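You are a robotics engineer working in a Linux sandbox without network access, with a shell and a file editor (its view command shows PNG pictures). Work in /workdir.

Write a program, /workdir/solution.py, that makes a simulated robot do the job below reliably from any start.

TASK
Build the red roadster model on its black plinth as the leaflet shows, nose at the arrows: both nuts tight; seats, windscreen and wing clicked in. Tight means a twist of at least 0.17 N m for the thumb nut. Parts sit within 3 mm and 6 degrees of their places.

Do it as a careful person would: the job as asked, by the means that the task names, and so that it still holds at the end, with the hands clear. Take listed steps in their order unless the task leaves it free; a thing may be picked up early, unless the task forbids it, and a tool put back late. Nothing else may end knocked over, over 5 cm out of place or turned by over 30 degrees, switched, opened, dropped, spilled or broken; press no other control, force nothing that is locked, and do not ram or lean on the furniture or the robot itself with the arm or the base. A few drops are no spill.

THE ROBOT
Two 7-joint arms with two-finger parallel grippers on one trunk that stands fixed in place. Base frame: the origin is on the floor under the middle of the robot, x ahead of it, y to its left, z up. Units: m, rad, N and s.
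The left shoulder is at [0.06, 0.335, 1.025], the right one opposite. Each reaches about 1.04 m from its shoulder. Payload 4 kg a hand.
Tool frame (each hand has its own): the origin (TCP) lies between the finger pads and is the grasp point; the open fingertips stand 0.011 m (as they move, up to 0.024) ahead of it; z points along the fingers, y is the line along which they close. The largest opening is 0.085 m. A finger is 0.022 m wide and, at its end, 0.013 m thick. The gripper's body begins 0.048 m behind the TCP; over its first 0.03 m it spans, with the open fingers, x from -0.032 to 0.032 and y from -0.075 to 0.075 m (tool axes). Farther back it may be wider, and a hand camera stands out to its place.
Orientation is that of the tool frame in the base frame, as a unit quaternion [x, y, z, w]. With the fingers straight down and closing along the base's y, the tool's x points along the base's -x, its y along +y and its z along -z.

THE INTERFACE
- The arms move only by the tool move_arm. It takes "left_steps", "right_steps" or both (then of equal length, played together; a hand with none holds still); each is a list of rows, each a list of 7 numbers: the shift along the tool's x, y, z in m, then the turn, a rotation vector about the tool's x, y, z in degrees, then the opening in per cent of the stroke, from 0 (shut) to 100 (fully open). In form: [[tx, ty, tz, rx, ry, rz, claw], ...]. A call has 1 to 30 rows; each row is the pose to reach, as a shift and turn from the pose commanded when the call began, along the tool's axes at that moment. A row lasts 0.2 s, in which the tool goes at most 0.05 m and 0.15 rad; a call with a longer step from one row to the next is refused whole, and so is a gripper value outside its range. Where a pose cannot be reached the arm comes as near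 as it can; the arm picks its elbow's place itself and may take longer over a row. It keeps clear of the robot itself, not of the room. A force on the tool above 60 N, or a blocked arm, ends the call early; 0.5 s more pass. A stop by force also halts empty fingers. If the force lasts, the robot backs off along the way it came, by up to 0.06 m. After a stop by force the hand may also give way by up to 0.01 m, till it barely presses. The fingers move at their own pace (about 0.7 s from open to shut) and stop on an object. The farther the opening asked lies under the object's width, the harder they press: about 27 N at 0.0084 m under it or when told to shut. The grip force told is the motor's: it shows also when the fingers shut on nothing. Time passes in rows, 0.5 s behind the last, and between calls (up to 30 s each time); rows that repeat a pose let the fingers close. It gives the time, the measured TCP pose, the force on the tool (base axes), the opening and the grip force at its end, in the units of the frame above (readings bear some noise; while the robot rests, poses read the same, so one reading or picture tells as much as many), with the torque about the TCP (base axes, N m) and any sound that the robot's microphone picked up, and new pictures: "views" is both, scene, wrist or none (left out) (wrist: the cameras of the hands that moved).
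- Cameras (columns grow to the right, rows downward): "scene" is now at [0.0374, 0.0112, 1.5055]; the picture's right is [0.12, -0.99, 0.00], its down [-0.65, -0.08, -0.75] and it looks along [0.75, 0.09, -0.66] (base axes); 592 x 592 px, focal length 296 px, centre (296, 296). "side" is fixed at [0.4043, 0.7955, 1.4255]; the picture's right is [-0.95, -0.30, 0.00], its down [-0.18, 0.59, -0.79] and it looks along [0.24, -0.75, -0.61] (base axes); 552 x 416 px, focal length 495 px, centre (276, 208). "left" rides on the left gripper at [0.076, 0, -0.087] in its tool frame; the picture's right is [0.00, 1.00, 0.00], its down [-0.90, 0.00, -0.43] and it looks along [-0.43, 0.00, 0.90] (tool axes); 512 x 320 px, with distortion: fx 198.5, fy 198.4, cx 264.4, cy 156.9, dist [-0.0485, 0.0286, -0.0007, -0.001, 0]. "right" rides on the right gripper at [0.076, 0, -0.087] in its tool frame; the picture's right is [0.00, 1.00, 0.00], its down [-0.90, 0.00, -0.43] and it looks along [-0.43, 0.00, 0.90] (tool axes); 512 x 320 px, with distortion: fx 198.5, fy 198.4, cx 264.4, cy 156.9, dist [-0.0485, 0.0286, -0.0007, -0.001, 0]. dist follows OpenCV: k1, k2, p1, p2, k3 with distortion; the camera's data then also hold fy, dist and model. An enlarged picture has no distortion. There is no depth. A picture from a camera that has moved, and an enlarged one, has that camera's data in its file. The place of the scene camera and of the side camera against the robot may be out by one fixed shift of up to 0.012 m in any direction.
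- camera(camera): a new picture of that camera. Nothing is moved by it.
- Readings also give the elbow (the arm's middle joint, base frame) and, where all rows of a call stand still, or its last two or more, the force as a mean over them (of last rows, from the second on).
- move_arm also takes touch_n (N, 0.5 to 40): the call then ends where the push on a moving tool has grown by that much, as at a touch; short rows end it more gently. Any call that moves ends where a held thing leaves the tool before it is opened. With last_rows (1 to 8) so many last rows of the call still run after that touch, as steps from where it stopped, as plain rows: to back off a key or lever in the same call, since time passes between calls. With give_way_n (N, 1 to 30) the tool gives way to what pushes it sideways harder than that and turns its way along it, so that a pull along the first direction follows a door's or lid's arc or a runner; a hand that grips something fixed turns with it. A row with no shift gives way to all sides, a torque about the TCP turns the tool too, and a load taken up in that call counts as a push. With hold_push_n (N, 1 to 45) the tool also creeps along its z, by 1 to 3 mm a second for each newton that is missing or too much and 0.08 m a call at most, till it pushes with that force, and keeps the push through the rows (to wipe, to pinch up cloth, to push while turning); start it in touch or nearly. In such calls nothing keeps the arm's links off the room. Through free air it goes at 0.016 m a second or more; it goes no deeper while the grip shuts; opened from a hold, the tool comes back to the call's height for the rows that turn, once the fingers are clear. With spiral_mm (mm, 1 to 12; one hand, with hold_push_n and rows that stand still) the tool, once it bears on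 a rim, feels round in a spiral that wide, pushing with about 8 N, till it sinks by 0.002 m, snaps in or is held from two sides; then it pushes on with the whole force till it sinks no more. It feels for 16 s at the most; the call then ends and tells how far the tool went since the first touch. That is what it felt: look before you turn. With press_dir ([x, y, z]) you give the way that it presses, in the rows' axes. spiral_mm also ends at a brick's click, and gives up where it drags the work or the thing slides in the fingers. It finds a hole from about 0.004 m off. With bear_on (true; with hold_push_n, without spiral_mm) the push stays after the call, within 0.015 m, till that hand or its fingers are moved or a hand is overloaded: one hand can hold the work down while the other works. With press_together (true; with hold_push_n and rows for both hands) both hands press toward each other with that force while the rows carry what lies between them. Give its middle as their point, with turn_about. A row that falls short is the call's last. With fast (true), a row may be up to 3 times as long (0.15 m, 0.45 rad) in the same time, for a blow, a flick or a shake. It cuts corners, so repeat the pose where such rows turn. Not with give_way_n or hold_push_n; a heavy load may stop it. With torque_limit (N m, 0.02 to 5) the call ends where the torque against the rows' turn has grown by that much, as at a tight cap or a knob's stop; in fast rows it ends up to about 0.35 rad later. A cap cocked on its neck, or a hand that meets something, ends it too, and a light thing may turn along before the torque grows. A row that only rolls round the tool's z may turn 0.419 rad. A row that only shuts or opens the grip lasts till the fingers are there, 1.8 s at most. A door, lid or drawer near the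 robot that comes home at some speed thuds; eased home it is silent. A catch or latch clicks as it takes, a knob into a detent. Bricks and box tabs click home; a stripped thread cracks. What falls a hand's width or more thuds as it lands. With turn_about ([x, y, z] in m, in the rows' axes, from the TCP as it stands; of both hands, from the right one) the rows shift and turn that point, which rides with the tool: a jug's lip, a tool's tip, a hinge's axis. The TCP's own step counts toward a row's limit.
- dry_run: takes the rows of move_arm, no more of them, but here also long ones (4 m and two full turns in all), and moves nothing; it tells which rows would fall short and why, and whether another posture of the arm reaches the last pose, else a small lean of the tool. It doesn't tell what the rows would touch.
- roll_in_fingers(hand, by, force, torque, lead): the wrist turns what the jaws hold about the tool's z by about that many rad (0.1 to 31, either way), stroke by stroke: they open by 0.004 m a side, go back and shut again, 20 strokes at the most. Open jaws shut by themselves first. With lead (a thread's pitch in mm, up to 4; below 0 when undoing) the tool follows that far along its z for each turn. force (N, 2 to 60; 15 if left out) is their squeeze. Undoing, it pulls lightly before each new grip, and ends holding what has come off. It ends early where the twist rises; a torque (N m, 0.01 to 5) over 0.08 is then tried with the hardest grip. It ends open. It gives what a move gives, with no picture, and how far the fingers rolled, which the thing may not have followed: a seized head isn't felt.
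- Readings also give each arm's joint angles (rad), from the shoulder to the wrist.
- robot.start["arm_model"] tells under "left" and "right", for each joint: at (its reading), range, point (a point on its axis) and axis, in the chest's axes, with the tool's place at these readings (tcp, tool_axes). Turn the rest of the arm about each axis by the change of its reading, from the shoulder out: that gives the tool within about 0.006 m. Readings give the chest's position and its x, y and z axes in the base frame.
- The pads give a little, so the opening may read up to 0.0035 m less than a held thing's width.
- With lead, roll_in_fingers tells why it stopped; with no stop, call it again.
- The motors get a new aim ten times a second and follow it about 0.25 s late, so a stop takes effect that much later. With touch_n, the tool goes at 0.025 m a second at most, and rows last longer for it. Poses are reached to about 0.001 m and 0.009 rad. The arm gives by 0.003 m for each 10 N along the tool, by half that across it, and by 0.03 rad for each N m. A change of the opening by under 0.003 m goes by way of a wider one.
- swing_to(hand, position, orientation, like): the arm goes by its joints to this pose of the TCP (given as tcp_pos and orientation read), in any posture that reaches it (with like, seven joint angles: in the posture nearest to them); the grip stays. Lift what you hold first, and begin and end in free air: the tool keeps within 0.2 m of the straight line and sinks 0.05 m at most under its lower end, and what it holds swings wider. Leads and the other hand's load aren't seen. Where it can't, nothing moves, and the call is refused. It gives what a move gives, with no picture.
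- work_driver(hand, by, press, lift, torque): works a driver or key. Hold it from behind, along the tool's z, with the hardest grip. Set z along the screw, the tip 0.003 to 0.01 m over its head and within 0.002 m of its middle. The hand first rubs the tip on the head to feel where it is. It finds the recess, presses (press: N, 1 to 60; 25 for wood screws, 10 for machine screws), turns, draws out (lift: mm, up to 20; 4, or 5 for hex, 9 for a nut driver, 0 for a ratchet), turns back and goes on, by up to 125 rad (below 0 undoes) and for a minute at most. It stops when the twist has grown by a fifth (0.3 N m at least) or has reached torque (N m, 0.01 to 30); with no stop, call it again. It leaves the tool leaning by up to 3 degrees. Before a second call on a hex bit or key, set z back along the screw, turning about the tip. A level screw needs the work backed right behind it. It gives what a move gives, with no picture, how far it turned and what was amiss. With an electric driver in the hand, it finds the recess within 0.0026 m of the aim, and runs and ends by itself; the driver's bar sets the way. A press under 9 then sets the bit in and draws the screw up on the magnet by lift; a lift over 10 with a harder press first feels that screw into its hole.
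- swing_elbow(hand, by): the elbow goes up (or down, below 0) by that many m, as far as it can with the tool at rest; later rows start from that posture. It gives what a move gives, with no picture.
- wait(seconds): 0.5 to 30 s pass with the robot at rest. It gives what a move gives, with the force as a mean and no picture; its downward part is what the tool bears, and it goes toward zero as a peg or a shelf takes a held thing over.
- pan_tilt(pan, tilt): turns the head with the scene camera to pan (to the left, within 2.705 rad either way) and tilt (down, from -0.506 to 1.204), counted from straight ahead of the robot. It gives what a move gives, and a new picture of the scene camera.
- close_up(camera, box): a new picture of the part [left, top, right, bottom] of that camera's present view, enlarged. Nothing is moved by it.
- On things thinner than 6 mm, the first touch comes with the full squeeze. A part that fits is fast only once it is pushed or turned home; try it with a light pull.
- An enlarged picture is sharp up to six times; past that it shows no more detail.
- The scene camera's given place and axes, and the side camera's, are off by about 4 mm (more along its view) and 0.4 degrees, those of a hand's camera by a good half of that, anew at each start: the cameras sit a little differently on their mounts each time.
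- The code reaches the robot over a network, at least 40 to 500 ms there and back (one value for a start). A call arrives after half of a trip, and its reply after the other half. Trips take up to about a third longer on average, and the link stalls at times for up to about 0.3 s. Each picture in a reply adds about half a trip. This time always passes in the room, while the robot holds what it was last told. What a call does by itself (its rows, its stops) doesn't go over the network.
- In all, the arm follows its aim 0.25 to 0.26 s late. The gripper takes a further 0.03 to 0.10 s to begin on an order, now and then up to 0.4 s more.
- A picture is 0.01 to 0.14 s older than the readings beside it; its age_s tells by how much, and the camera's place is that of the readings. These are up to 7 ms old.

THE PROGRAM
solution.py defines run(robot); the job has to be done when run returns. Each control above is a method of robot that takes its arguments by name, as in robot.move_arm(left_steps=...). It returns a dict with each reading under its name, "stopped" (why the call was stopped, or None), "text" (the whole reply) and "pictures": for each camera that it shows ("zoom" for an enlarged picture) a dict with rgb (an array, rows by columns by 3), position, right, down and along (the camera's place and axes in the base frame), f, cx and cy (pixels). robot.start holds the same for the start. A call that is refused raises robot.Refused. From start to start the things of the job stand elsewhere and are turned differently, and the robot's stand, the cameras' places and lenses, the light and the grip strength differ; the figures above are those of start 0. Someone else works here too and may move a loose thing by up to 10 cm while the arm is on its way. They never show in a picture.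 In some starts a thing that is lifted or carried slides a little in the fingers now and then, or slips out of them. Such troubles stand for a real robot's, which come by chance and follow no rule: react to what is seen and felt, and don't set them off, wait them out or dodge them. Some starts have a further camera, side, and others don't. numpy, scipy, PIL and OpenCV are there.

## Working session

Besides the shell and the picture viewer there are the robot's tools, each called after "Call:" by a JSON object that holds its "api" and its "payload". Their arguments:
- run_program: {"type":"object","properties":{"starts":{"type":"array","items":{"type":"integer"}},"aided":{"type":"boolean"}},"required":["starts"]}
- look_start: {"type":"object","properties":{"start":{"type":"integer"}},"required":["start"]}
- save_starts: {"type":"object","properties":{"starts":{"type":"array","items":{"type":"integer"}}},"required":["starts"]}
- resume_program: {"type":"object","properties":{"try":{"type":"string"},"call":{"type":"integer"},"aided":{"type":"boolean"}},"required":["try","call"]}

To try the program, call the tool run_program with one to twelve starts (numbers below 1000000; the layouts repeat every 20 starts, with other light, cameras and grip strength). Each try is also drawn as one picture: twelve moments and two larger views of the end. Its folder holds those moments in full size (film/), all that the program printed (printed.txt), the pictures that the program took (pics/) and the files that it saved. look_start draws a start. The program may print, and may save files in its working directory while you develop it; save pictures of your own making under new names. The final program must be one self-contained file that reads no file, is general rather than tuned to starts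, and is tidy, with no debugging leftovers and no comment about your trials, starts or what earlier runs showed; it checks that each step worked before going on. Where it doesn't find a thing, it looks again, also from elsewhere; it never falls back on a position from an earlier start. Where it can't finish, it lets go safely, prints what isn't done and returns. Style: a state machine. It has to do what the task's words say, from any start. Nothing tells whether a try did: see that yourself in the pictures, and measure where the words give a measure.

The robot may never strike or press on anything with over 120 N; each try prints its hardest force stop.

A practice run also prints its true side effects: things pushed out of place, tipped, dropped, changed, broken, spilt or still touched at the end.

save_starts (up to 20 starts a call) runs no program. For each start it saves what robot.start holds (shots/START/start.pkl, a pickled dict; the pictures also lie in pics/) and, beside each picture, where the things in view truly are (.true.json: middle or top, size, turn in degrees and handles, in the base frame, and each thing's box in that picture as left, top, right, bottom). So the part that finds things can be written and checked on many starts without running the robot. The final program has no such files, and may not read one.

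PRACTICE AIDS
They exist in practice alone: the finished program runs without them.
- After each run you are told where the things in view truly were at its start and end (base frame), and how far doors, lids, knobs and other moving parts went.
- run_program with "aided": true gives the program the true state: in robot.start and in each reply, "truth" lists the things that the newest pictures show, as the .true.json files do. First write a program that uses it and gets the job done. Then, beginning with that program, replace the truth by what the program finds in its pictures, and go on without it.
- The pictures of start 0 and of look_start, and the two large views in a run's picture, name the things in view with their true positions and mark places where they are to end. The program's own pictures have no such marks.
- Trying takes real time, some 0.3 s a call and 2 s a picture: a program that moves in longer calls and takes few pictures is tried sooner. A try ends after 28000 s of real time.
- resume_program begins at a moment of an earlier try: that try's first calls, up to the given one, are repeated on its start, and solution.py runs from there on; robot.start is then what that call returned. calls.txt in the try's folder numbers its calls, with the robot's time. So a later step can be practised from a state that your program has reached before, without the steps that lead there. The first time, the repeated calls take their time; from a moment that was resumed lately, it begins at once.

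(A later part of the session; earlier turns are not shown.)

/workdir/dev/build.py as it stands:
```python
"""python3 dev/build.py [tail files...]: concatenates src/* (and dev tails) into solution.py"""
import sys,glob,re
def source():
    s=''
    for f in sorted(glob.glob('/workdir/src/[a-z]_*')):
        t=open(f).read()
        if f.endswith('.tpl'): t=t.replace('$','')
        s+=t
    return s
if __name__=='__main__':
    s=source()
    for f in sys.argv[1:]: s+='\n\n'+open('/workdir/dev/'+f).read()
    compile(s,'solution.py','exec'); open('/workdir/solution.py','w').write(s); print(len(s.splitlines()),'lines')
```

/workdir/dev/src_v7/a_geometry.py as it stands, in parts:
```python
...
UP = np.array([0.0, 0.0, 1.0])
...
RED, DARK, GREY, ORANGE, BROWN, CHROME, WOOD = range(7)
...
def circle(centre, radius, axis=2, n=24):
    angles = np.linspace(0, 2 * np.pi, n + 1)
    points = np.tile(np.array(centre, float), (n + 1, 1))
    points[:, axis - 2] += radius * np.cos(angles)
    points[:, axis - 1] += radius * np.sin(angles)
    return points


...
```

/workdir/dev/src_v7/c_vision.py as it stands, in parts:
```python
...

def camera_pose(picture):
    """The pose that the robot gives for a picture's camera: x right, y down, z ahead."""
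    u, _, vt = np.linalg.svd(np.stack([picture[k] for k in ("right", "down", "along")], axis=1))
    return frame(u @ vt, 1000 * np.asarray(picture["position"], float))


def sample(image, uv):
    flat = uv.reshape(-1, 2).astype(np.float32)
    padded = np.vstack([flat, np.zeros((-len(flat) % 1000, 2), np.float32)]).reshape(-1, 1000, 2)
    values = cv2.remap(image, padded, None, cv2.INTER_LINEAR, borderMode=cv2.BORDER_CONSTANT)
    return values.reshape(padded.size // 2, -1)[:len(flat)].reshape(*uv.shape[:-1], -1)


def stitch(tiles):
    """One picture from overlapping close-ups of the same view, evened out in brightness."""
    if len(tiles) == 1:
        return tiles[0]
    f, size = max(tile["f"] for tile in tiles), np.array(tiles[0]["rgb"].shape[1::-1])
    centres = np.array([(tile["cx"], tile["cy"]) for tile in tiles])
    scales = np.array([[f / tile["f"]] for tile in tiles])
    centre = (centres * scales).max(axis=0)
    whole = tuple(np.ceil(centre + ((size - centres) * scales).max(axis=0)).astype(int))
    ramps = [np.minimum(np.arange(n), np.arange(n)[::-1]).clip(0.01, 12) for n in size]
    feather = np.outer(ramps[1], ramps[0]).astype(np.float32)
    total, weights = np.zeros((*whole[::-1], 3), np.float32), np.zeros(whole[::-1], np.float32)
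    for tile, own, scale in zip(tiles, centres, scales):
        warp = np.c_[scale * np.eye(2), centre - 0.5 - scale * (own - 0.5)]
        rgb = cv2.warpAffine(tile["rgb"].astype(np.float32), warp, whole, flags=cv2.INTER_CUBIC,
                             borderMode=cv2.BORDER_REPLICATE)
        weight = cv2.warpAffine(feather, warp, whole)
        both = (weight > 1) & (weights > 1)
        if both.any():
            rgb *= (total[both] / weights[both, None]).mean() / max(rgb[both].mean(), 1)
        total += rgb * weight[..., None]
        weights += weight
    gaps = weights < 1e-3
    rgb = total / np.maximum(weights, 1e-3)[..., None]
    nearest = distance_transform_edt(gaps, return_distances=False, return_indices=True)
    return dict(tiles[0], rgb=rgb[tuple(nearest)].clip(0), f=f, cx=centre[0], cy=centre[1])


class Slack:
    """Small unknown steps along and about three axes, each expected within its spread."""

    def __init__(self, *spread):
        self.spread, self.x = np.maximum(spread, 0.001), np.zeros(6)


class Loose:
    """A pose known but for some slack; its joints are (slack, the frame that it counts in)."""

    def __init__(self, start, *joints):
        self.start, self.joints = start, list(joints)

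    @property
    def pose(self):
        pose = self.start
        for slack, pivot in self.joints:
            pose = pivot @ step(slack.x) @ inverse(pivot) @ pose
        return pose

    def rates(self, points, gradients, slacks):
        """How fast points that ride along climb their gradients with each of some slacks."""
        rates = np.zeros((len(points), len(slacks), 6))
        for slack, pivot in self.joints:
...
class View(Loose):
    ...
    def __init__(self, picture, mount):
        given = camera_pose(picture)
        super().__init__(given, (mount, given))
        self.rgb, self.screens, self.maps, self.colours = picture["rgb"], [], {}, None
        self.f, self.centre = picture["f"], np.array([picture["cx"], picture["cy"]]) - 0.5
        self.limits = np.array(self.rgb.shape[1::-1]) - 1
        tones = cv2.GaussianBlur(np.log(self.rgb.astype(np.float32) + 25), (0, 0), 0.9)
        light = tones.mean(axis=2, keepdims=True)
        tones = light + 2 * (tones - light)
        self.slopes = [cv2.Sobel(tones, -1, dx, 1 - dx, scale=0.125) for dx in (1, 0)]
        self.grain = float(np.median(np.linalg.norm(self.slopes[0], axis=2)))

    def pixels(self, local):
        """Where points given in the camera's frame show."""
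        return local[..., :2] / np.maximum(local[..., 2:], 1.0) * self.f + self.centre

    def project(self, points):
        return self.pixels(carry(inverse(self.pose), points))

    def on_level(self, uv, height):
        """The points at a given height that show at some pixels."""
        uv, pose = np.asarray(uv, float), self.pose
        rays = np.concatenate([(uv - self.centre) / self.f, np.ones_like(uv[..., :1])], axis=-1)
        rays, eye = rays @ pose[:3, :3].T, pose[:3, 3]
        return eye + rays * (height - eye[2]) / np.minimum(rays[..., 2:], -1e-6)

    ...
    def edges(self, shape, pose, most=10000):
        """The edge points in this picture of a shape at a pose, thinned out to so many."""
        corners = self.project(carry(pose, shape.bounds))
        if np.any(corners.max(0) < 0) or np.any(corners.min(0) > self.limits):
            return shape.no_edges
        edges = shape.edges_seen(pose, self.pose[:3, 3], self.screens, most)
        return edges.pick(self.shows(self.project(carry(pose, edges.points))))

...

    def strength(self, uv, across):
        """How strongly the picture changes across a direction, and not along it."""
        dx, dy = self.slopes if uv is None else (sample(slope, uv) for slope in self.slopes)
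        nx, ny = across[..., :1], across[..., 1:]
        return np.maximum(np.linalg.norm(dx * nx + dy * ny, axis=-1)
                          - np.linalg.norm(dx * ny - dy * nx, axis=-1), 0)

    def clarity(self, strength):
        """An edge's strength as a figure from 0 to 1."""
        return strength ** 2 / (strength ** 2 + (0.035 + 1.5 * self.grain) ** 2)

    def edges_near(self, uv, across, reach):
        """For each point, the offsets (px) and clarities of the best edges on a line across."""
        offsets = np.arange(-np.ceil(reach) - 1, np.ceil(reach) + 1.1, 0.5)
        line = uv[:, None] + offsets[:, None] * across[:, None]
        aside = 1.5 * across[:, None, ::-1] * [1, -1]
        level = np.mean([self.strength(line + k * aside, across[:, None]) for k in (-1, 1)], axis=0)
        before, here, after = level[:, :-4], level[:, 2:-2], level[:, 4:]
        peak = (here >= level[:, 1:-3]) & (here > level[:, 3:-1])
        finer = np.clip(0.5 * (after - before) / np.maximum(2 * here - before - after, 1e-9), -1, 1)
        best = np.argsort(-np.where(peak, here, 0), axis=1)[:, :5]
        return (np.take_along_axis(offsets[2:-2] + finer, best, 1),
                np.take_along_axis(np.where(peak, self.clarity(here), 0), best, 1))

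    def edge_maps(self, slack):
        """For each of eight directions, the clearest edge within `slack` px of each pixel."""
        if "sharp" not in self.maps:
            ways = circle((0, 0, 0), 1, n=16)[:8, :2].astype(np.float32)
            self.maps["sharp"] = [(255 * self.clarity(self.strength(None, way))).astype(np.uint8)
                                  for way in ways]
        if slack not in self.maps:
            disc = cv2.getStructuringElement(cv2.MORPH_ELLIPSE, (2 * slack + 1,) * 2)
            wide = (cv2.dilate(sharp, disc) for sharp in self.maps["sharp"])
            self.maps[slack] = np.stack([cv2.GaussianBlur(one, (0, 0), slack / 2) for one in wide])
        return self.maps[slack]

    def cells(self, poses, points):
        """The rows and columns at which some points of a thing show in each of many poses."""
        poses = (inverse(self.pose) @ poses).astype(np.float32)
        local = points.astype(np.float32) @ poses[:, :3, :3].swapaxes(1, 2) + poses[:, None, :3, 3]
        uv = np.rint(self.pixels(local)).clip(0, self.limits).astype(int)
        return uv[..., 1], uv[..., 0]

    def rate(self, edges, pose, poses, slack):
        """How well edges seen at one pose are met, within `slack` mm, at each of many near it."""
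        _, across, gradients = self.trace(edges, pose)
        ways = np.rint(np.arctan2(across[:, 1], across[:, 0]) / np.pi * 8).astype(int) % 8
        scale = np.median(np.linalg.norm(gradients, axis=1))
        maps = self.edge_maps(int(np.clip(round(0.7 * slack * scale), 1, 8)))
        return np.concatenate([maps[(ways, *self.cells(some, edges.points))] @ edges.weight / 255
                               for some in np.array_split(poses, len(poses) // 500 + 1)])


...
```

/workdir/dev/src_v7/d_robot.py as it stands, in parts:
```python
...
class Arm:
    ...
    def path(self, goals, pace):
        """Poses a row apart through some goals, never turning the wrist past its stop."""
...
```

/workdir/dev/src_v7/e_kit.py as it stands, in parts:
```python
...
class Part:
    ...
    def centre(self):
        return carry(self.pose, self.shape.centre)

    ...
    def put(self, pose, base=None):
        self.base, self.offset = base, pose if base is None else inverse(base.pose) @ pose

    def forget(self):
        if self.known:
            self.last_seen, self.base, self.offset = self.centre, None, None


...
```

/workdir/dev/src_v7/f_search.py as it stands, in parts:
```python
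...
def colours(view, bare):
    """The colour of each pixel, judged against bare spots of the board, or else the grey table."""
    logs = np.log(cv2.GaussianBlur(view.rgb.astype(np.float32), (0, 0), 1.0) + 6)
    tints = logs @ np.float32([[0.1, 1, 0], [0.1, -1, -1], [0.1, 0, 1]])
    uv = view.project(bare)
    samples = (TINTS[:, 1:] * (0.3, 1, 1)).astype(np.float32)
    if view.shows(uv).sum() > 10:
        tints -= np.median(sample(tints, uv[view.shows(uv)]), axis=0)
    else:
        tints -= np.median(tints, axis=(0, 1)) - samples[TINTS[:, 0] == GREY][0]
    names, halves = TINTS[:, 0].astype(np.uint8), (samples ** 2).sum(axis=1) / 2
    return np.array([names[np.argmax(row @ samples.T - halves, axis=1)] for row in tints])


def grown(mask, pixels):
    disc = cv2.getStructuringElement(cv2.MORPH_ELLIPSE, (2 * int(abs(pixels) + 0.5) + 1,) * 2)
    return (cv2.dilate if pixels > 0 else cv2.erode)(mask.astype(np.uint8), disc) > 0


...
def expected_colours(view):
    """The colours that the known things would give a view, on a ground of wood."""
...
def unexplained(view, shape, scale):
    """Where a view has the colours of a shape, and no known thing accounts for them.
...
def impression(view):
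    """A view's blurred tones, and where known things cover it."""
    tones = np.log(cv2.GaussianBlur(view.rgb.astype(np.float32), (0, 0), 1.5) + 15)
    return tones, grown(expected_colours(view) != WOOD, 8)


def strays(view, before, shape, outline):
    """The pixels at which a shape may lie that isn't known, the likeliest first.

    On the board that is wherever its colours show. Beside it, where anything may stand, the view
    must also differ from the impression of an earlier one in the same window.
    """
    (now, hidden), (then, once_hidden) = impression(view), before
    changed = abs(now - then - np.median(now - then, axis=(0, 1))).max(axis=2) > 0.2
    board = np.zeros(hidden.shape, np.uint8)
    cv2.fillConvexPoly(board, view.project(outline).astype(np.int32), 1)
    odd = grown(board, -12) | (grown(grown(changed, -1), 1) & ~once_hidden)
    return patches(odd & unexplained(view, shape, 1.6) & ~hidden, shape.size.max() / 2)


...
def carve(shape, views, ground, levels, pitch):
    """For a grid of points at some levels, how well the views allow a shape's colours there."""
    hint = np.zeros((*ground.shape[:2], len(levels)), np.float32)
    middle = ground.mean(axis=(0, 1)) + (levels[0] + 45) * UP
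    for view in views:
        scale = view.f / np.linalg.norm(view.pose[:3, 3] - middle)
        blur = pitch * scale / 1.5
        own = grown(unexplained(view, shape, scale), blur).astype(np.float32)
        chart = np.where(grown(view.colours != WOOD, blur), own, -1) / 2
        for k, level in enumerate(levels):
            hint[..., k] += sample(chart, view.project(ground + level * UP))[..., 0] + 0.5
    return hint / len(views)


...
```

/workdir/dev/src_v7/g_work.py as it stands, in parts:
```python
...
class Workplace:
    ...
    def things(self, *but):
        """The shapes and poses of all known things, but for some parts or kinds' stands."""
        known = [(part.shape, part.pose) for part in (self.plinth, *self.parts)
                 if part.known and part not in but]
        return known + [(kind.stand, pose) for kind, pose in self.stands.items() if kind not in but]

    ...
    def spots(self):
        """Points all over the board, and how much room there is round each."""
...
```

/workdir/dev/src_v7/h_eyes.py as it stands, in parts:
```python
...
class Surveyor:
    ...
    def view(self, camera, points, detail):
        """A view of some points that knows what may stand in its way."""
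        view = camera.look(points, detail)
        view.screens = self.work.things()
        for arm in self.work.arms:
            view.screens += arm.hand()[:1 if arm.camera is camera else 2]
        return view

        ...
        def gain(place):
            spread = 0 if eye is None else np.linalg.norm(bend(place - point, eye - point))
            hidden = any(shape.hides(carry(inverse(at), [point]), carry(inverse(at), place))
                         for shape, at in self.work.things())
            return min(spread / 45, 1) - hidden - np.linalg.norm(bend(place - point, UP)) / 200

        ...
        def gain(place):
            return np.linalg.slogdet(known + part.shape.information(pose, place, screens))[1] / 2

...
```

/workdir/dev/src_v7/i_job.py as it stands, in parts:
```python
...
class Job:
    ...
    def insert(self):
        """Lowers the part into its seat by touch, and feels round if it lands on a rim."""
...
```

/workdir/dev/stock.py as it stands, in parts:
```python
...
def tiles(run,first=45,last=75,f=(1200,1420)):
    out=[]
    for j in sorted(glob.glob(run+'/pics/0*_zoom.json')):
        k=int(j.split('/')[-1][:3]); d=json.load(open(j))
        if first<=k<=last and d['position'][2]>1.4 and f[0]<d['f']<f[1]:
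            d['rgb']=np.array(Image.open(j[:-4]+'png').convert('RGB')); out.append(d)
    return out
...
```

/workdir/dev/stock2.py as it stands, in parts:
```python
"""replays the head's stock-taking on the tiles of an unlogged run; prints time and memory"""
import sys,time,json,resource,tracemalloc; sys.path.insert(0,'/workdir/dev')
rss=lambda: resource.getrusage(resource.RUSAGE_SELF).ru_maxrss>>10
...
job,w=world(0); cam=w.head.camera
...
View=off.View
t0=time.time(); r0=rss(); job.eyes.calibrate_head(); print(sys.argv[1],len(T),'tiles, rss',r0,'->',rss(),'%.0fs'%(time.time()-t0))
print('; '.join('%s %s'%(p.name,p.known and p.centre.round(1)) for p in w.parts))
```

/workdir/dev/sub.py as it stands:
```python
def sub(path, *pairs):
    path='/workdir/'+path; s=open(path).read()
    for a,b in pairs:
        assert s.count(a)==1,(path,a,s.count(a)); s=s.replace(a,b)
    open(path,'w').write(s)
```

```bash
cd /workdir; python3 - <<'E'
import sys; sys.path.insert(0,'/workdir/dev')
from sub import sub
sub('src/c_vision.py',
('''    whole = tuple(np.ceil(centre + ((size - centres) * scales).max(axis=0)).astype(int))
''','''    whole = np.ceil(centre + ((size - centres) * scales).max(axis=0)).astype(int)
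'''),
('''    total, weights = np.zeros((*whole[::-1], 3), np.float32), np.zeros(whole[::-1], np.float32)
    for tile, own, scale in zip(tiles, centres, scales):
        warp = np.c_[scale * np.eye(2), centre - 0.5 - scale * (own - 0.5)]
        rgb = cv2.warpAffine(tile["rgb"].astype(np.float32), warp, whole, flags=cv2.INTER_CUBIC,
                             borderMode=cv2.BORDER_REPLICATE)
        weight = cv2.warpAffine(feather, warp, whole)
        both = (weight > 1) & (weights > 1)
        if both.any():
            rgb *= (total[both] / weights[both, None]).mean() / max(rgb[both].mean(), 1)
        total += rgb * weight[..., None]
        weights += weight
    gaps = weights < 1e-3
    rgb = total / np.maximum(weights, 1e-3)[..., None]
    nearest = distance_transform_edt(gaps, return_distances=False, return_indices=True)
    return dict(tiles[0], rgb=rgb[tuple(nearest)].clip(0), f=f, cx=centre[0], cy=centre[1])
''','''    total, weights = np.zeros((*whole[::-1], 3), np.float32), np.zeros(whole[::-1], np.float32)
    for tile, own, scale in zip(tiles, centres, scales):
        corner = centre - 0.5 - scale * (own - 0.5)
        low, high = np.clip([corner - 2, corner + scale * size + 2], 0, whole).astype(int)
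        window, warp = np.s_[low[1]:high[1], low[0]:high[0]], np.c_[scale * np.eye(2), corner - low]
        rgb = cv2.warpAffine(tile["rgb"].astype(np.float32), warp, tuple(high - low),
                             flags=cv2.INTER_CUBIC, borderMode=cv2.BORDER_REPLICATE)
        weight = cv2.warpAffine(feather, warp, tuple(high - low))
        both = (weight > 1) & (weights[window] > 1)
        if both.any():
            so_far = total[window][both] / weights[window][both, None]
            rgb *= so_far.mean() / max(rgb[both].mean(), 1)
        total[window] += rgb * weight[..., None]
        weights[window] += weight
    total /= np.maximum(weights, 1e-3)[..., None]
    rgb, gaps = cv2.convertScaleAbs(total.clip(0, out=total)), weights < 1e-3
    nearest = distance_transform_edt(gaps, return_distances=False, return_indices=True)
    rgb[gaps] = rgb[tuple(nearest[:, gaps])]
    return dict(tiles[0], rgb=rgb, f=f, cx=centre[0], cy=centre[1])


def in_strips(function, *images):
    """A function of each pixel of some images, worked out strip by strip to spare memory."""
    strips = zip(*(np.array_split(image, 16) for image in images))
    return np.concatenate([function(*strip) for strip in strips])


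def slopes_of(rgb):
    """How fast a picture's log tones grow to the right and downward, in units of SLOPE."""
    tones = cv2.GaussianBlur(in_strips(lambda strip: np.log(strip + np.float32(25)), rgb),
                             (0, 0), 0.9)
    tones -= tones.mean(axis=2, keepdims=True) / 2
    return [cv2.Sobel(tones, -1, dx, 1 - dx, scale=0.25 / SLOPE).astype(np.int16) for dx in (1, 0)]


def strength(across, dx, dy):
    """How strongly a picture with some slopes changes across a direction, and not along it."""
    nx, ny = across[..., :1], across[..., 1:]
    return SLOPE * np.maximum(np.linalg.norm(dx * nx + dy * ny, axis=-1)
                              - np.linalg.norm(dx * ny - dy * nx, axis=-1), 0)
'''),
('''def camera_pose(picture):
''','''SLOPE = 2.0 ** -13


def camera_pose(picture):
'''),
('''        tones = cv2.GaussianBlur(np.log(self.rgb.astype(np.float32) + 25), (0, 0), 0.9)
        light = tones.mean(axis=2, keepdims=True)
        tones = light + 2 * (tones - light)
        self.slopes = [cv2.Sobel(tones, -1, dx, 1 - dx, scale=0.125) for dx in (1, 0)]
        self.grain = float(np.median(np.linalg.norm(self.slopes[0], axis=2)))
''','''        self.slopes = slopes_of(self.rgb)
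        self.grain = SLOPE * float(np.median(np.linalg.norm(self.slopes[0][::4], axis=2)))
'''),
('''    def strength(self, uv, across):
        """How strongly the picture changes across a direction, and not along it."""
        dx, dy = self.slopes if uv is None else (sample(slope, uv) for slope in self.slopes)
        nx, ny = across[..., :1], across[..., 1:]
        return np.maximum(np.linalg.norm(dx * nx + dy * ny, axis=-1)
                          - np.linalg.norm(dx * ny - dy * nx, axis=-1), 0)

    def clarity(self, strength):
        """An edge's strength as a figure from 0 to 1."""
        return strength ** 2 / (strength ** 2 + (0.035 + 1.5 * self.grain) ** 2)
''','''    def slopes_at(self, uv):
        return (sample(slope, uv) for slope in self.slopes)

    def clarity(self, level):
        """An edge's level of strength as a figure from 0 to 1."""
        return level ** 2 / (level ** 2 + (0.035 + 1.5 * self.grain) ** 2)
'''),
('''        level = np.mean([self.strength(line + k * aside, across[:, None]) for k in (-1, 1)], axis=0)
''','''        level = np.mean([strength(across[:, None], *self.slopes_at(line + k * aside))
                         for k in (-1, 1)], axis=0)
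'''),
('''        if "sharp" not in self.maps:
            ways = circle((0, 0, 0), 1, n=16)[:8, :2].astype(np.float32)
            self.maps["sharp"] = [(255 * self.clarity(self.strength(None, way))).astype(np.uint8)
                                  for way in ways]
        if slack not in self.maps:
            disc = cv2.getStructuringElement(cv2.MORPH_ELLIPSE, (2 * slack + 1,) * 2)
            wide = (cv2.dilate(sharp, disc) for sharp in self.maps["sharp"])
            self.maps[slack] = np.stack([cv2.GaussianBlur(one, (0, 0), slack / 2) for one in wide])
''','''        def sharp(way, *slopes):
            return (255 * self.clarity(strength(way, *slopes))).astype(np.uint8)

        if "sharp" not in self.maps:
            ways = circle((0, 0, 0), 1, n=16)[:8, :2].astype(np.float32)
            self.maps["sharp"] = [in_strips(functools.partial(sharp, way), *self.slopes)
                                  for way in ways]
        if slack not in self.maps:
            disc = cv2.getStructuringElement(cv2.MORPH_ELLIPSE, (2 * slack + 1,) * 2)
            self.maps[slack] = np.stack(self.maps["sharp"])
            for layer in self.maps[slack]:
                layer[:] = cv2.GaussianBlur(cv2.dilate(layer, disc), (0, 0), slack / 2)
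'''))
sub('src/f_search.py',
('''    logs = np.log(cv2.GaussianBlur(view.rgb.astype(np.float32), (0, 0), 1.0) + 6)
    tints = logs @ np.float32([[0.1, 1, 0], [0.1, -1, -1], [0.1, 0, 1]])
''','''    tints = cv2.GaussianBlur(view.rgb.astype(np.float32), (0, 0), 1.0)
    for row in tints:
        row[:] = np.log(row + 6) @ np.float32([[0.1, 1, 0], [0.1, -1, -1], [0.1, 0, 1]])
'''),
('''    tones = np.log(cv2.GaussianBlur(view.rgb.astype(np.float32), (0, 0), 1.5) + 15)
    return tones, grown(expected_colours(view) != WOOD, 8)
''','''    return cv2.GaussianBlur(view.rgb, (0, 0), 1.5), grown(expected_colours(view) != WOOD, 8)
'''),
('''    changed = abs(now - then - np.median(now - then, axis=(0, 1))).max(axis=2) > 0.2
''','''    gain = in_strips(lambda new, old: np.log((new + np.float32(15)) / (old + np.float32(15))),
                     now, then)
    gain -= np.median(gain[::4], axis=(0, 1))
    changed = in_strips(lambda strip: abs(strip).max(axis=2) > 0.2, gain)
'''))
E
python3 dev/stock2.py 022_start150 1
```

```text
stitch now 1 peak 25 MB 0.2s rss 150
View now 9 peak 25 MB 0.1s rss 153
stitch now 26 peak 78 MB 0.6s rss 201
View now 48 peak 93 MB 0.2s rss 232
colours now 50 peak 93 MB 0.3s rss 232
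stitch now 30 peak 115 MB 0.9s rss 247
View now 67 peak 142 MB 0.4s rss 281
colours now 71 peak 143 MB 0.8s rss 281
find_upright now 181 peak 238 MB 102.3s rss 389
find_upright now 175 peak 175 MB 0.0s rss 389
impression now 187 peak 193 MB 0.2s rss 389
022_start150 10 tiles, rss 150 -> 389 108s
floor pan [739.7  34.3 765.8]; front wheel set [603.9 387.6 772.2]; rear wheel set [763.8 387.2 772.2]; dashboard [ 729.6 -181.7  771.7]; centre console [ 625.1 -215.2  762.8]; left seat [ 555.3 -257.5  775.9]; right seat [ 555.6 -189.6  775.9]; bonnet [560.6 284.1 765.1]; rear deck [653.6 283.8 765.1]; front nut [ 551.6 -324.8  755.4]; rear nut [ 613.6 -325.   755.4]; left flank [833.6 201.7 776.8]; right flank [ 834.5 -134.1  776.9]; windscreen [ 729.5 -251.5  768.3]; wing [ 729.  -320.6  767.2]; roll hoop [743.8 283.6 770.1]
```

```bash
cd /workdir; cat >> dev/stock2.py <<'E'
if len(sys.argv)>2:
    for s in tracemalloc.take_snapshot().statistics('lineno')[:12]:
        f=s.traceback[0]; print(s.size>>20,'MB',s.count,f.filename[-30:],f.lineno,build.source().splitlines()[f.lineno-1].strip() if f.filename=='sol' else '')
E
(SRC=dev/src_v7 python3 dev/stock2.py 022_start150 > /tmp/a.txt &  python3 dev/stock2.py 022_start150 > /tmp/b.txt; wait); head -1 /tmp/a.txt /tmp/b.txt
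sed -i 's/^t0=time.time(); r0=rss(); job.eyes.calibrate_head()/_imp=off.impression\ndef keep(v):\n    global KEPT; KEPT=v; print(list(v.maps)); return _imp(v)\noff.impression=keep\nt0=time.time(); r0=rss(); job.eyes.calibrate_head()/' dev/stock2.py; python3 dev/stock2.py 022_start150 1 | tail -17; sed -n 95,299p src/a_geometry.py
```

```text
==> /tmp/a.txt <==
022_start150 10 tiles, rss 179 -> 486 91s

==> /tmp/b.txt <==
022_start150 10 tiles, rss 151 -> 386 79s
find_upright now 175 peak 175 MB 0.0s rss 389
['sharp', 4, 3, 5]
impression now 187 peak 193 MB 0.1s rss 389
022_start150 10 tiles, rss 151 -> 389 116s
floor pan [739.7  34.3 765.8]; front wheel set [603.9 387.6 772.2]; rear wheel set [763.8 387.2 772.2]; dashboard [ 729.6 -181.7  771.7]; centre console [ 625.1 -215.2  762.8]; left seat [ 555.3 -257.5  775.9]; right seat [ 555.6 -189.6  775.9]; bonnet [560.6 284.1 765.1]; rear deck [653.6 283.8 765.1]; front nut [ 551.6 -324.8  755.4]; rear nut [ 613.6 -325.   755.4]; left flank [833.6 201.7 776.8]; right flank [ 834.5 -134.1  776.9]; windscreen [ 729.5 -251.5  768.3]; wing [ 729.  -320.6  767.2]; roll hoop [743.8 283.6 770.1]
75 MB 9 ages/numpy/_core/shape_base.py 467 
37 MB 6 sol 607 return [cv2.Sobel(tones, -1, dx, 1 - dx, scale=0.25 / SLOPE).astype(np.int16) for dx in (1, 0)]
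25 MB 16 sol 599 return np.concatenate([function(*strip) for strip in strips])
9 MB 2 sol 1425 return cv2.GaussianBlur(view.rgb, (0, 0), 1.5), grown(expected_colours(view) != WOOD, 8)
9 MB 2 sol 590 rgb, gaps = cv2.convertScaleAbs(total.clip(0, out=total)), weights < 1e-3
3 MB 5 sol 1354 return np.array([names[np.argmax(row @ samples.T - halves, axis=1)] for row in tints])
3 MB 2 sol 1359 return (cv2.dilate if pixels > 0 else cv2.erode)(mask.astype(np.uint8), disc) > 0
1 MB 90 sol 184 self.n1, self.n2, self.radius = n1[bare], n2[bare], radius[bare]
0 MB 90 sol 182 self.ends, self.share, self.at = ends[bare], share[bare], at[bare]
0 MB 30 sol 186 self.skin = self.at + self.radius * unit(self.n1 + self.n2)
0 MB 30 sol 32 return v / np.maximum(np.linalg.norm(v, axis=-1, keepdims=True), 1e-12)
0 MB 60 sol 185 self.colour, self.crease = lines[bare, 9].astype(int), lines[bare, 10] > 0
            for k, other in enumerate(neighbours):
                if face < other and normals[face] @ normals[other] < 0.99999:
                    edges.append((corners[k - 1], corners[k - 2], normals[face], normals[other]))
        keep = np.unique(hull.equations.round(4), axis=0, return_index=True)[1]
        return hull.equations[keep] - [0, 0, 0, self.radius], edges


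class Mark:
    """A line drawn on a surface, or the rim of a hole in it."""

    def __init__(self, points, normal=UP):
        self.points, self.normal = np.array(points, float), np.array(normal, float)


def box(x0, x1, y0, y1, z0, z1, colour, radius=0.0):
    spans = [(min(a, b) + radius, max(a, b) - radius) for a, b in ((x0, x1), (y0, y1), (z0, z1))]
    return Solid(list(itertools.product(*spans)), colour, radius)


def circle(centre, radius, axis=2, n=24):
    angles = np.linspace(0, 2 * np.pi, n + 1)
    points = np.tile(np.array(centre, float), (n + 1, 1))
    points[:, axis - 2] += radius * np.cos(angles)
    points[:, axis - 1] += radius * np.sin(angles)
    return points


def lathe(centre, axis, rings, colour, n=24):
    """A turned body; rings are (place along the axis, radius)."""
    return Solid(np.vstack([circle(centre + at * np.eye(3)[axis], radius, axis, n)[1:]
                            for at, radius in rings]), colour)


def loft(sections, colour):
    return [Solid(np.vstack(pair), colour) for pair in zip(sections, sections[1:])]


def tube(path, radius, colour):
    """A round rod, bent in one plane."""
    path = np.array(path, float)
    legs = unit(np.diff(path, axis=0))
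    normal = unit(np.cross(legs[0], legs[1]))
    before, after = np.vstack([legs[:1], legs]), np.vstack([legs, legs[-1:]])
    mitres = np.cross(normal, before + after) / (1 + (before * after).sum(1, keepdims=True))
    ring = circle((0, 0, 0), radius, n=14)[1:]
    return loft([at + ring[:, :1] * normal + ring[:, 1:2] * mitre
                 for at, mitre in zip(path, mitres)], colour)


def outline(x0, x1, y0, y1, z0, z1=None):
    z1 = z0 if z1 is None else z1
    return Mark([(x0, y0, z0), (x1, y0, z1), (x1, y1, z1), (x0, y1, z0), (x0, y0, z0)])


class Shape:
    """Solids and marks, with points sampled along every edge that can show in a picture.

    A shape is `slotted` if an upright part has room in it, though its solids don't show that.
    Its `paints` are its colours; a bare chrome rod has none.
    """

    def __init__(self, solids, marks=(), spacing=1.5, slotted=False):
        self.solids, self.marks, self.slotted = solids, marks, slotted
        self.paints = {solid.colour for solid in solids} - {CHROME}
        hulls = [solid.hull() for solid in solids]
        self.planes = np.vstack([planes for planes, _ in hulls])
        self.starts = np.cumsum([0] + [len(planes) for planes, _ in hulls[:-1]])
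        lines, first = [], 0
        for solid, (_, edges) in zip(solids, hulls):
            lines += [(first + i, first + j, *n1, *n2, solid.radius, solid.colour, n1 @ n2 < 0.6)
                      for i, j, n1, n2 in edges]
            first += len(solid.points)
        for mark in marks:
            lines += [(first + i, first + i + 1, *mark.normal, *mark.normal, 0, CHROME, True)
                      for i in range(len(mark.points) - 1)]
            first += len(mark.points)
        points = np.vstack([piece.points for piece in (*solids, *marks)])
        lines = np.array(lines, float)
        ends = lines[:, :2].astype(int)
        lengths = np.linalg.norm(points[ends[:, 1]] - points[ends[:, 0]], axis=1)
        counts = np.where(lengths < 0.3, 0, np.ceil(lengths / spacing)).astype(int)
        share = np.concatenate([(np.arange(n) + 0.5) / max(n, 1) for n in counts])[:, None]
        lines, ends = np.repeat(lines, counts, 0), np.repeat(ends, counts, 0)
        at = points[ends[:, 0]] * (1 - share) + points[ends[:, 1]] * share
        n1, n2, radius = lines[:, 2:5], lines[:, 5:8], lines[:, 8:9]
        bare = (np.all(n1 == n2, axis=1) | (np.minimum(self.gap(at + (radius + 0.4) * n1),
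                                                       self.gap(at + (radius + 0.4) * n2)) > 0.3))
        self.ends, self.share, self.at = ends[bare], share[bare], at[bare]
        self.tangent = unit(points[self.ends[:, 1]] - points[self.ends[:, 0]])
        self.n1, self.n2, self.radius = n1[bare], n2[bare], radius[bare]
        self.colour, self.crease = lines[bare, 9].astype(int), lines[bare, 10] > 0
        self.skin = self.at + self.radius * unit(self.n1 + self.n2)
        self.hull = self.skin[ConvexHull(self.skin).vertices]
        self.size = np.ptp(self.hull, axis=0)
        self.centre = self.hull.min(axis=0) + self.size / 2
        self.no_edges = Edges(*np.zeros((6, 0)))
        self.bounds = self.around(0)

    def core(self):
        """Points inside the shape, each as far as can be from those before it."""
        inner = []
        for solid in self.solids:
            corners, middle = solid.points[::len(solid.points) // 16 + 1], solid.points.mean(axis=0)
            inner += [0.4 * (a + b) + 0.2 * middle for a in corners for b in corners]
        inner, chosen = np.array(inner), []
        distances = np.linalg.norm(inner - self.centre, axis=1)
        for _ in range(40):
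            chosen.append(inner[distances.argmax()])
            distances = np.minimum(distances, np.linalg.norm(inner - chosen[-1], axis=1))
        return np.array(chosen)

    def around(self, margin):
        """The corners of a box that leaves a margin round the shape."""
        return self.centre + (self.size / 2 + margin) * list(itertools.product((-1, 1), repeat=3))

    def gap(self, points):
        """About how far each point is from the shape; below zero inside it."""
        heights = points @ self.planes[:, :3].T + self.planes[:, 3]
        return np.maximum.reduceat(heights, self.starts, axis=1).min(axis=1)

    def hides(self, points, eye):
        """Whether the shape lies between each point and the eye."""
        rays = eye - points
        aside = np.linalg.norm(np.cross(unit(rays), self.centre - eye), axis=1)
        hidden = aside < np.linalg.norm(self.size) / 2
        if not hidden.any():
            return hidden
        height = points[hidden] @ self.planes[:, :3].T + self.planes[:, 3]
        slope = rays[hidden] @ self.planes[:, :3].T
        slope[np.abs(slope) < 1e-9] = 1e-9
        cross = -height / slope
        enter = np.maximum.reduceat(np.where(slope < 0, cross, 0.0), self.starts, axis=1)
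        leave = np.minimum.reduceat(np.where(slope > 0, cross, 1.0), self.starts, axis=1)
        hidden[hidden] = (enter < leave).any(axis=1)
        return hidden

    def edges_seen(self, pose, eye, screens=(), most=10000):
        """The edge points that an eye sees of the shape at a pose; screens are (shape, pose)."""
        eye = carry(inverse(pose), eye)
        sight = unit(eye - self.at)
        facing1, facing2 = (self.n1 * sight).sum(1), (self.n2 * sight).sum(1)
        rim = facing1 * facing2 < 0
        index = np.flatnonzero(rim | (self.crease & (np.minimum(facing1, facing2) > 0.12)))
        index = index[::len(index) // most + 1]
        rim, sight, tangent = rim[index], sight[index], self.tangent[index]
        mean = unit(self.n1[index] + self.n2[index])
        across = np.cross(tangent, sight)
        seen = np.linalg.norm(across, axis=1) > 0.25
        across = unit(across) * np.sign((across * mean).sum(1, keepdims=True))
        outward = np.where(rim[:, None], across, mean)
        points = self.at[index] + self.radius[index] * outward
        probes = points + outward * (0.3 + 0.5 * self.radius[index]) + 0.3 * sight
        seen[seen] = ~self.hides(probes[seen], eye)
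        for shape, place in screens:
            into = inverse(place) @ pose
            if shape is not self or np.linalg.norm(carry(into, self.centre) - self.centre) > 20:
                seen[seen] = ~shape.hides(carry(into, probes[seen]), carry(into, eye))
        weight = np.where(rim, 1.0, 0.6 / (1 + 3 * self.radius[index, 0]))
        return Edges(index, points, tangent, outward, rim, weight).pick(seen)

    def information(self, pose, eye, screens):
        """How firmly the edges that an eye sees hold the shape's pose, as a 6 x 6 matrix."""
        edges = self.edges_seen(pose, eye, screens)
        sights = edges.points - carry(inverse(pose), eye)
        across = unit(np.cross(edges.tangent, sights))
        rates = np.c_[across, np.cross(edges.points - self.centre, across) / self.size.max()]
        nearness = 300 / np.maximum(np.linalg.norm(sights, axis=1), 250)
        return (rates.T * edges.weight * nearness ** 2) @ rates


def clearance(one, pose, other, other_pose, enough=10.0):
    """About how far two shapes are from each other, up to `enough`; below zero if they overlap."""
    least = enough
    between = np.linalg.norm(carry(pose, one.centre) - carry(other_pose, other.centre))
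    if between > (np.linalg.norm(one.size) + np.linalg.norm(other.size)) / 2 + enough:
        return least
    relative = inverse(other_pose) @ pose
    for a, b, into in ((one, other, relative), (other, one, inverse(relative))):
        points = carry(into, a.skin)
        points = points[np.all(np.abs(points - b.centre) < b.size / 2 + enough, axis=1)]
        if len(points):
            least = min(least, b.gap(points).min())
    return float(least)


def overlap(one, pose, other, other_pose, error):
    """Whether two shapes share more room than an error of so many mm can explain."""
    gap = clearance(one, pose, other, other_pose)
    shared = gap < 1 and np.mean(other.gap(carry(inverse(other_pose) @ pose, one.core)) < 0.7)
    return gap < -error or shared > error / 12


@dataclass
class Edges:
    """Points on the edges of a shape; those on its `rim` lie on its outline, as seen."""
    index: np.ndarray
    points: np.ndarray
    tangent: np.ndarray
    outward: np.ndarray
    rim: np.ndarray
    weight: np.ndarray

    def pick(self, which):
        return Edges(*(values[which] for values in vars(self).values()))
```

```bash
cd /workdir; python3 - <<'E'
import sys; sys.path.insert(0,'/workdir/dev')
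from sub import sub
sub('src/c_vision.py',
('''    def edge_maps(self, slack):
        """For each of eight directions, the clearest edge within `slack` px of each pixel."""
''','''    def edge_maps(self, slack, stride):
        """For each of eight directions, the clearest edge within `slack` px of some pixels."""
'''),
('''            self.maps[slack] = np.stack(self.maps["sharp"])
            for layer in self.maps[slack]:
                layer[:] = cv2.GaussianBlur(cv2.dilate(layer, disc), (0, 0), slack / 2)
''','''            wide = (cv2.GaussianBlur(cv2.dilate(one, disc), (0, 0), slack / 2)
                    for one in self.maps["sharp"])
            self.maps[slack] = np.stack([one[::stride, ::stride].copy() for one in wide])
'''),
('''    def cells(self, poses, points):
''','''    def cells(self, poses, points, stride=1):
'''),
('''        uv = np.rint(self.pixels(local)).clip(0, self.limits).astype(int)
''','''        uv = ((self.pixels(local) / stride + 0.5).clip(0, self.limits // stride)).astype(int)
'''),
('''        maps = self.edge_maps(int(np.clip(round(0.7 * slack * scale), 1, 8)))
        return np.concatenate([maps[(ways, *self.cells(some, edges.points))] @ edges.weight / 255
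                               for some in np.array_split(poses, len(poses) // 500 + 1)])
''','''        pixels = int(np.clip(round(0.7 * slack * scale), 1, 8))
        stride = 2 if pixels > 2 and self.limits.prod() > 2e6 else 1
        maps = self.edge_maps(pixels, stride)
        return np.concatenate([maps[(ways, *self.cells(some, edges.points, stride))] @ edges.weight
                               for some in np.array_split(poses, len(poses) // 500 + 1)]) / 255
'''))
sub('src/c_vision.py',('uv = ((self.pixels(local) / stride + 0.5).clip(0, self.limits // stride)).astype(int)','uv = (self.pixels(local) / stride + 0.5).clip(0, self.limits // stride).astype(int)'))
sub('src/f_search.py',
('''        chart = np.where(grown(view.colours != WOOD, blur), own, -1) / 2
        for k, level in enumerate(levels):
            hint[..., k] += sample(chart, view.project(ground + level * UP))[..., 0] + 0.5
    return hint / len(views)
''','''        chart[~grown(view.colours != WOOD, blur)] = -1
        for k, level in enumerate(levels):
            allowed = sample(chart, view.project(ground + level * UP))[..., 0] / 2 + 0.5
            hint[..., k] += allowed / len(views)
    return hint
'''),
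('''        own = grown(unexplained(view, shape, scale), blur).astype(np.float32)
''','''        chart = grown(unexplained(view, shape, scale), blur).astype(np.float32)
'''))
E
python3 dev/stock2.py 022_start150 1 | head -14
```

```text
stitch now 1 peak 25 MB 0.2s rss 154
View now 9 peak 25 MB 0.1s rss 154
stitch now 26 peak 78 MB 0.5s rss 208
View now 48 peak 93 MB 0.2s rss 230
colours now 50 peak 93 MB 0.2s rss 230
stitch now 30 peak 115 MB 0.7s rss 256
View now 67 peak 142 MB 0.3s rss 289
colours now 71 peak 143 MB 0.4s rss 302
find_upright now 125 peak 168 MB 79.9s rss 304
find_upright now 118 peak 118 MB 0.0s rss 304
['sharp', 4, 3, 5]
impression now 130 peak 137 MB 0.1s rss 304
022_start150 10 tiles, rss 154 -> 304 84s
floor pan [739.7  34.3 765.8]; front wheel set [603.9 387.6 772.2]; rear wheel set [763.8 387.2 772.2]; dashboard [ 729.6 -181.7  771.7]; centre console [ 625.1 -215.2  762.8]; left seat [ 555.3 -257.5  775.9]; right seat [ 555.6 -189.6  775.9]; bonnet [560.6 284.1 765.1]; rear deck [653.6 283.8 765.1]; front nut [ 551.6 -324.8  755.4]; rear nut [ 613.6 -325.   755.4]; left flank [833.6 201.7 776.8]; right flank [ 834.5 -134.1  776.9]; windscreen [ 729.5 -251.5  768.3]; wing [ 729.  -320.6  767.2]; roll hoop [743.8 283.6 770.1]
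```

```bash
cd /workdir; export OMP_NUM_THREADS=1 OPENBLAS_NUM_THREADS=1; seq 142 153 | xargs -P2 -I{} sh -c 'python3 dev/stock2.py 022_start{} > /tmp/st_{}.txt 2>&1'; for s in $(seq 142 153); do grep tiles /tmp/st_$s.txt; echo "   missing: $(grep -o '[a-z ]* False' /tmp/st_$s.txt | tr '\n' ',')"; done
```

```text
022_start142 8 tiles, rss 152 -> 275 55s
   missing: 
022_start143 4 tiles, rss 148 -> 255 54s
   missing: 
022_start144 15 tiles, rss 158 -> 280 49s
   missing: 
022_start145 8 tiles, rss 151 -> 271 51s
   missing: 
022_start146 10 tiles, rss 153 -> 295 49s
   missing: 
022_start147 8 tiles, rss 148 -> 283 41s
   missing: 
022_start148 4 tiles, rss 147 -> 252 45s
   missing: 
022_start149 4 tiles, rss 147 -> 253 44s
   missing: 
022_start150 10 tiles, rss 150 -> 295 41s
   missing: 
022_start151 4 tiles, rss 148 -> 257 40s
   missing: 
022_start152 4 tiles, rss 148 -> 255 62s
   missing: 
022_start153 8 tiles, rss 151 -> 272 63s
   missing: 
```

```bash
cd /workdir; export OMP_NUM_THREADS=1 OPENBLAS_NUM_THREADS=1; (timeout 560 python3 dev/regress.py 0 2 > /tmp/r0.txt 2>&1 & timeout 560 python3 dev/regress.py 1 2 > /tmp/r1.txt 2>&1; wait); cat /tmp/r0.txt /tmp/r1.txt; grep -ln "strays" dev/*.py
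```

```text
016_start100/f109_left_flank_search 0.69 -> 0.69 off 0.0 58s 215
016_start101/f052_right_seat_search 0.88 -> 0.88 off 0.0 5s 278
016_start102/f051_right_seat_search 0.86 -> 0.86 off 0.0 5s 278
016_start103/f113_windscreen_search 0.87 -> 0.88 off 0.0 4s 278
016_start103/f122_windscreen_search 0.86 -> 0.86 off 0.0 4s 278
016_start103/f131_windscreen_search 0.86 -> 0.86 off 0.0 4s 278
016_start105/f106_left_flank_search 0.76 -> 0.76 off 0.0 9s 278
016_start106/f006_floor_pan_search 0.77 -> 0.77 off 0.0 58s 306
016_start107/f105_left_flank_search 0.71 -> 0.71 off 0.0 9s 351
017_start108/f070_front_nut_search 0.81 -> 0.81 off 0.0 4s 351
017_start111/f105_windscreen_search 0.85 -> 0.85 off 0.0 2s 351
017_start112/f128_roll_hoop_search 0.63 -> 0.63 off 2.1 68s 351
017_start114/f059_bonnet_search 0.87 -> 0.87 off 0.0 10s 351
017_start116/f006_floor_pan_search 0.77 -> 0.77 off 0.0 42s 351
017_start116/f079_right_seat_search 0.71 -> 0.71 off 0.0 179s 351
017_start117/f102_right_flank_search 0.73 -> 0.73 off 0.0 12s 351
017_start119/f105_windscreen_search 0.83 -> 0.83 off 0.0 4s 351
016_start100/f126_left_flank_search 0.79 -> 0.79 off 0.0 10s 208
016_start101/f110_left_flank_search 0.71 -> 0.70 off 0.0 59s 312
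016_start103/f111_windscreen_search 0.86 -> 0.86 off 0.0 3s 312
016_start103/f117_windscreen_search 0.88 -> 0.88 off 0.0 4s 312
016_start103/f126_windscreen_search 0.86 -> 0.86 off 0.0 4s 312
016_start103/f135_windscreen_search 0.85 -> 0.85 off 0.0 3s 312
016_start105/f146_windscreen_search 0.74 -> 0.74 off 0.0 6s 312
016_start106/f109_left_flank_search 0.71 -> 0.71 off 0.0 10s 312
016_start107/f122_left_flank_search 0.74 -> 0.75 off 0.0 10s 312
017_start109/f012_front_wheel_set_search 0.75 -> 0.74 off 0.0 6s 312
017_start112/f114_windscreen_search 0.85 -> 0.85 off 0.0 3s 312
017_start114/f020_rear_wheel_set_search 0.88 -> 0.88 off 0.0 5s 312
017_start115/f055_bonnet_search 0.83 -> 0.83 off 0.0 7s 312
017_start116/f067_right_seat_search 0.86 -> 0.86 off 0.0 10s 312
017_start117/f005_floor_pan_search 0.77 -> 0.77 off 0.0 60s 312
017_start118/f027_dashboard_search 0.83 -> 0.82 off 0.1 4s 350
018_start201/f006_floor_pan_search 0.78 -> 0.78 off 0.0 62s 350
018_start202/f009_floor_pan_search 0.69 -> 0.69 off 0.0 171s 378
018_start203/f024_rear_wheel_set_search 0.88 -> 0.88 off 0.0 8s 378
018_start203/f068_bonnet_search 0.85 -> 0.85 off 0.0 60s 378
018_start203/f136_wing_search 0.88 -> 0.88 off 0.0 11s 378
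dev/log.py
```

```bash
cd /workdir; export OMP_NUM_THREADS=1 OPENBLAS_NUM_THREADS=1; cat > /tmp/t_strays.py <<'E'
import sys; sys.argv=['x','022_start146']
exec(open('/workdir/dev/stock2.py').read())
later=[]
first=KEPT
for name in ('right seat','roll hoop','wing','front nut'):
    part=next(p for p in w.parts if p.name==name); pose=part.pose; c=part.centre; part.forget()
    first.screens=w.things()
    shape = part.shape if part.kind in w.stands else part.kind.laid_out
    odd=first.on_level(strays(first,job.eyes.first_sight,shape,w.outline),w.board+10)
    print(name,c.round(),odd[:3].round().tolist(),rss()); part.put(pose)
# a red patch beside the board
uv=first.project(np.array([[700,-470,748.]]))[0].astype(int); first.rgb=first.rgb.copy(); first.rgb[uv[1]-20:uv[1]+20,uv[0]-30:uv[0]+30]=(170,25,30)
first.colours=colours(first,w.spots()[0][w.spots()[1]>12]); first.screens=w.things()
part=next(p for p in w.parts if p.name=='bonnet')
print(first.on_level(strays(first,job.eyes.first_sight,part.shape,w.outline),748)[:3].round().tolist())
E
(SRC=dev/src_v7 python3 /tmp/t_strays.py > /tmp/a.txt 2>&1 & python3 /tmp/t_strays.py > /tmp/b.txt 2>&1; wait); tail -5 /tmp/a.txt; echo; tail -5 /tmp/b.txt
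```

```text
wing [ 733. -311.  771.] [[759.0, -319.0, 764.0]] 635
['sharp', 4, 3, 5]
front nut [ 618. -315.  759.] [[618.0, -315.0, 764.0]] 635
['sharp', 4, 3, 5]
[[701.0, -470.0, 748.0]]

wing [ 733. -311.  771.] [[759.0, -319.0, 764.0]] 342
['sharp', 4, 3, 5]
front nut [ 618. -315.  759.] [[618.0, -315.0, 764.0]] 342
['sharp', 4, 3, 5]
[[701.0, -470.0, 748.0]]
```

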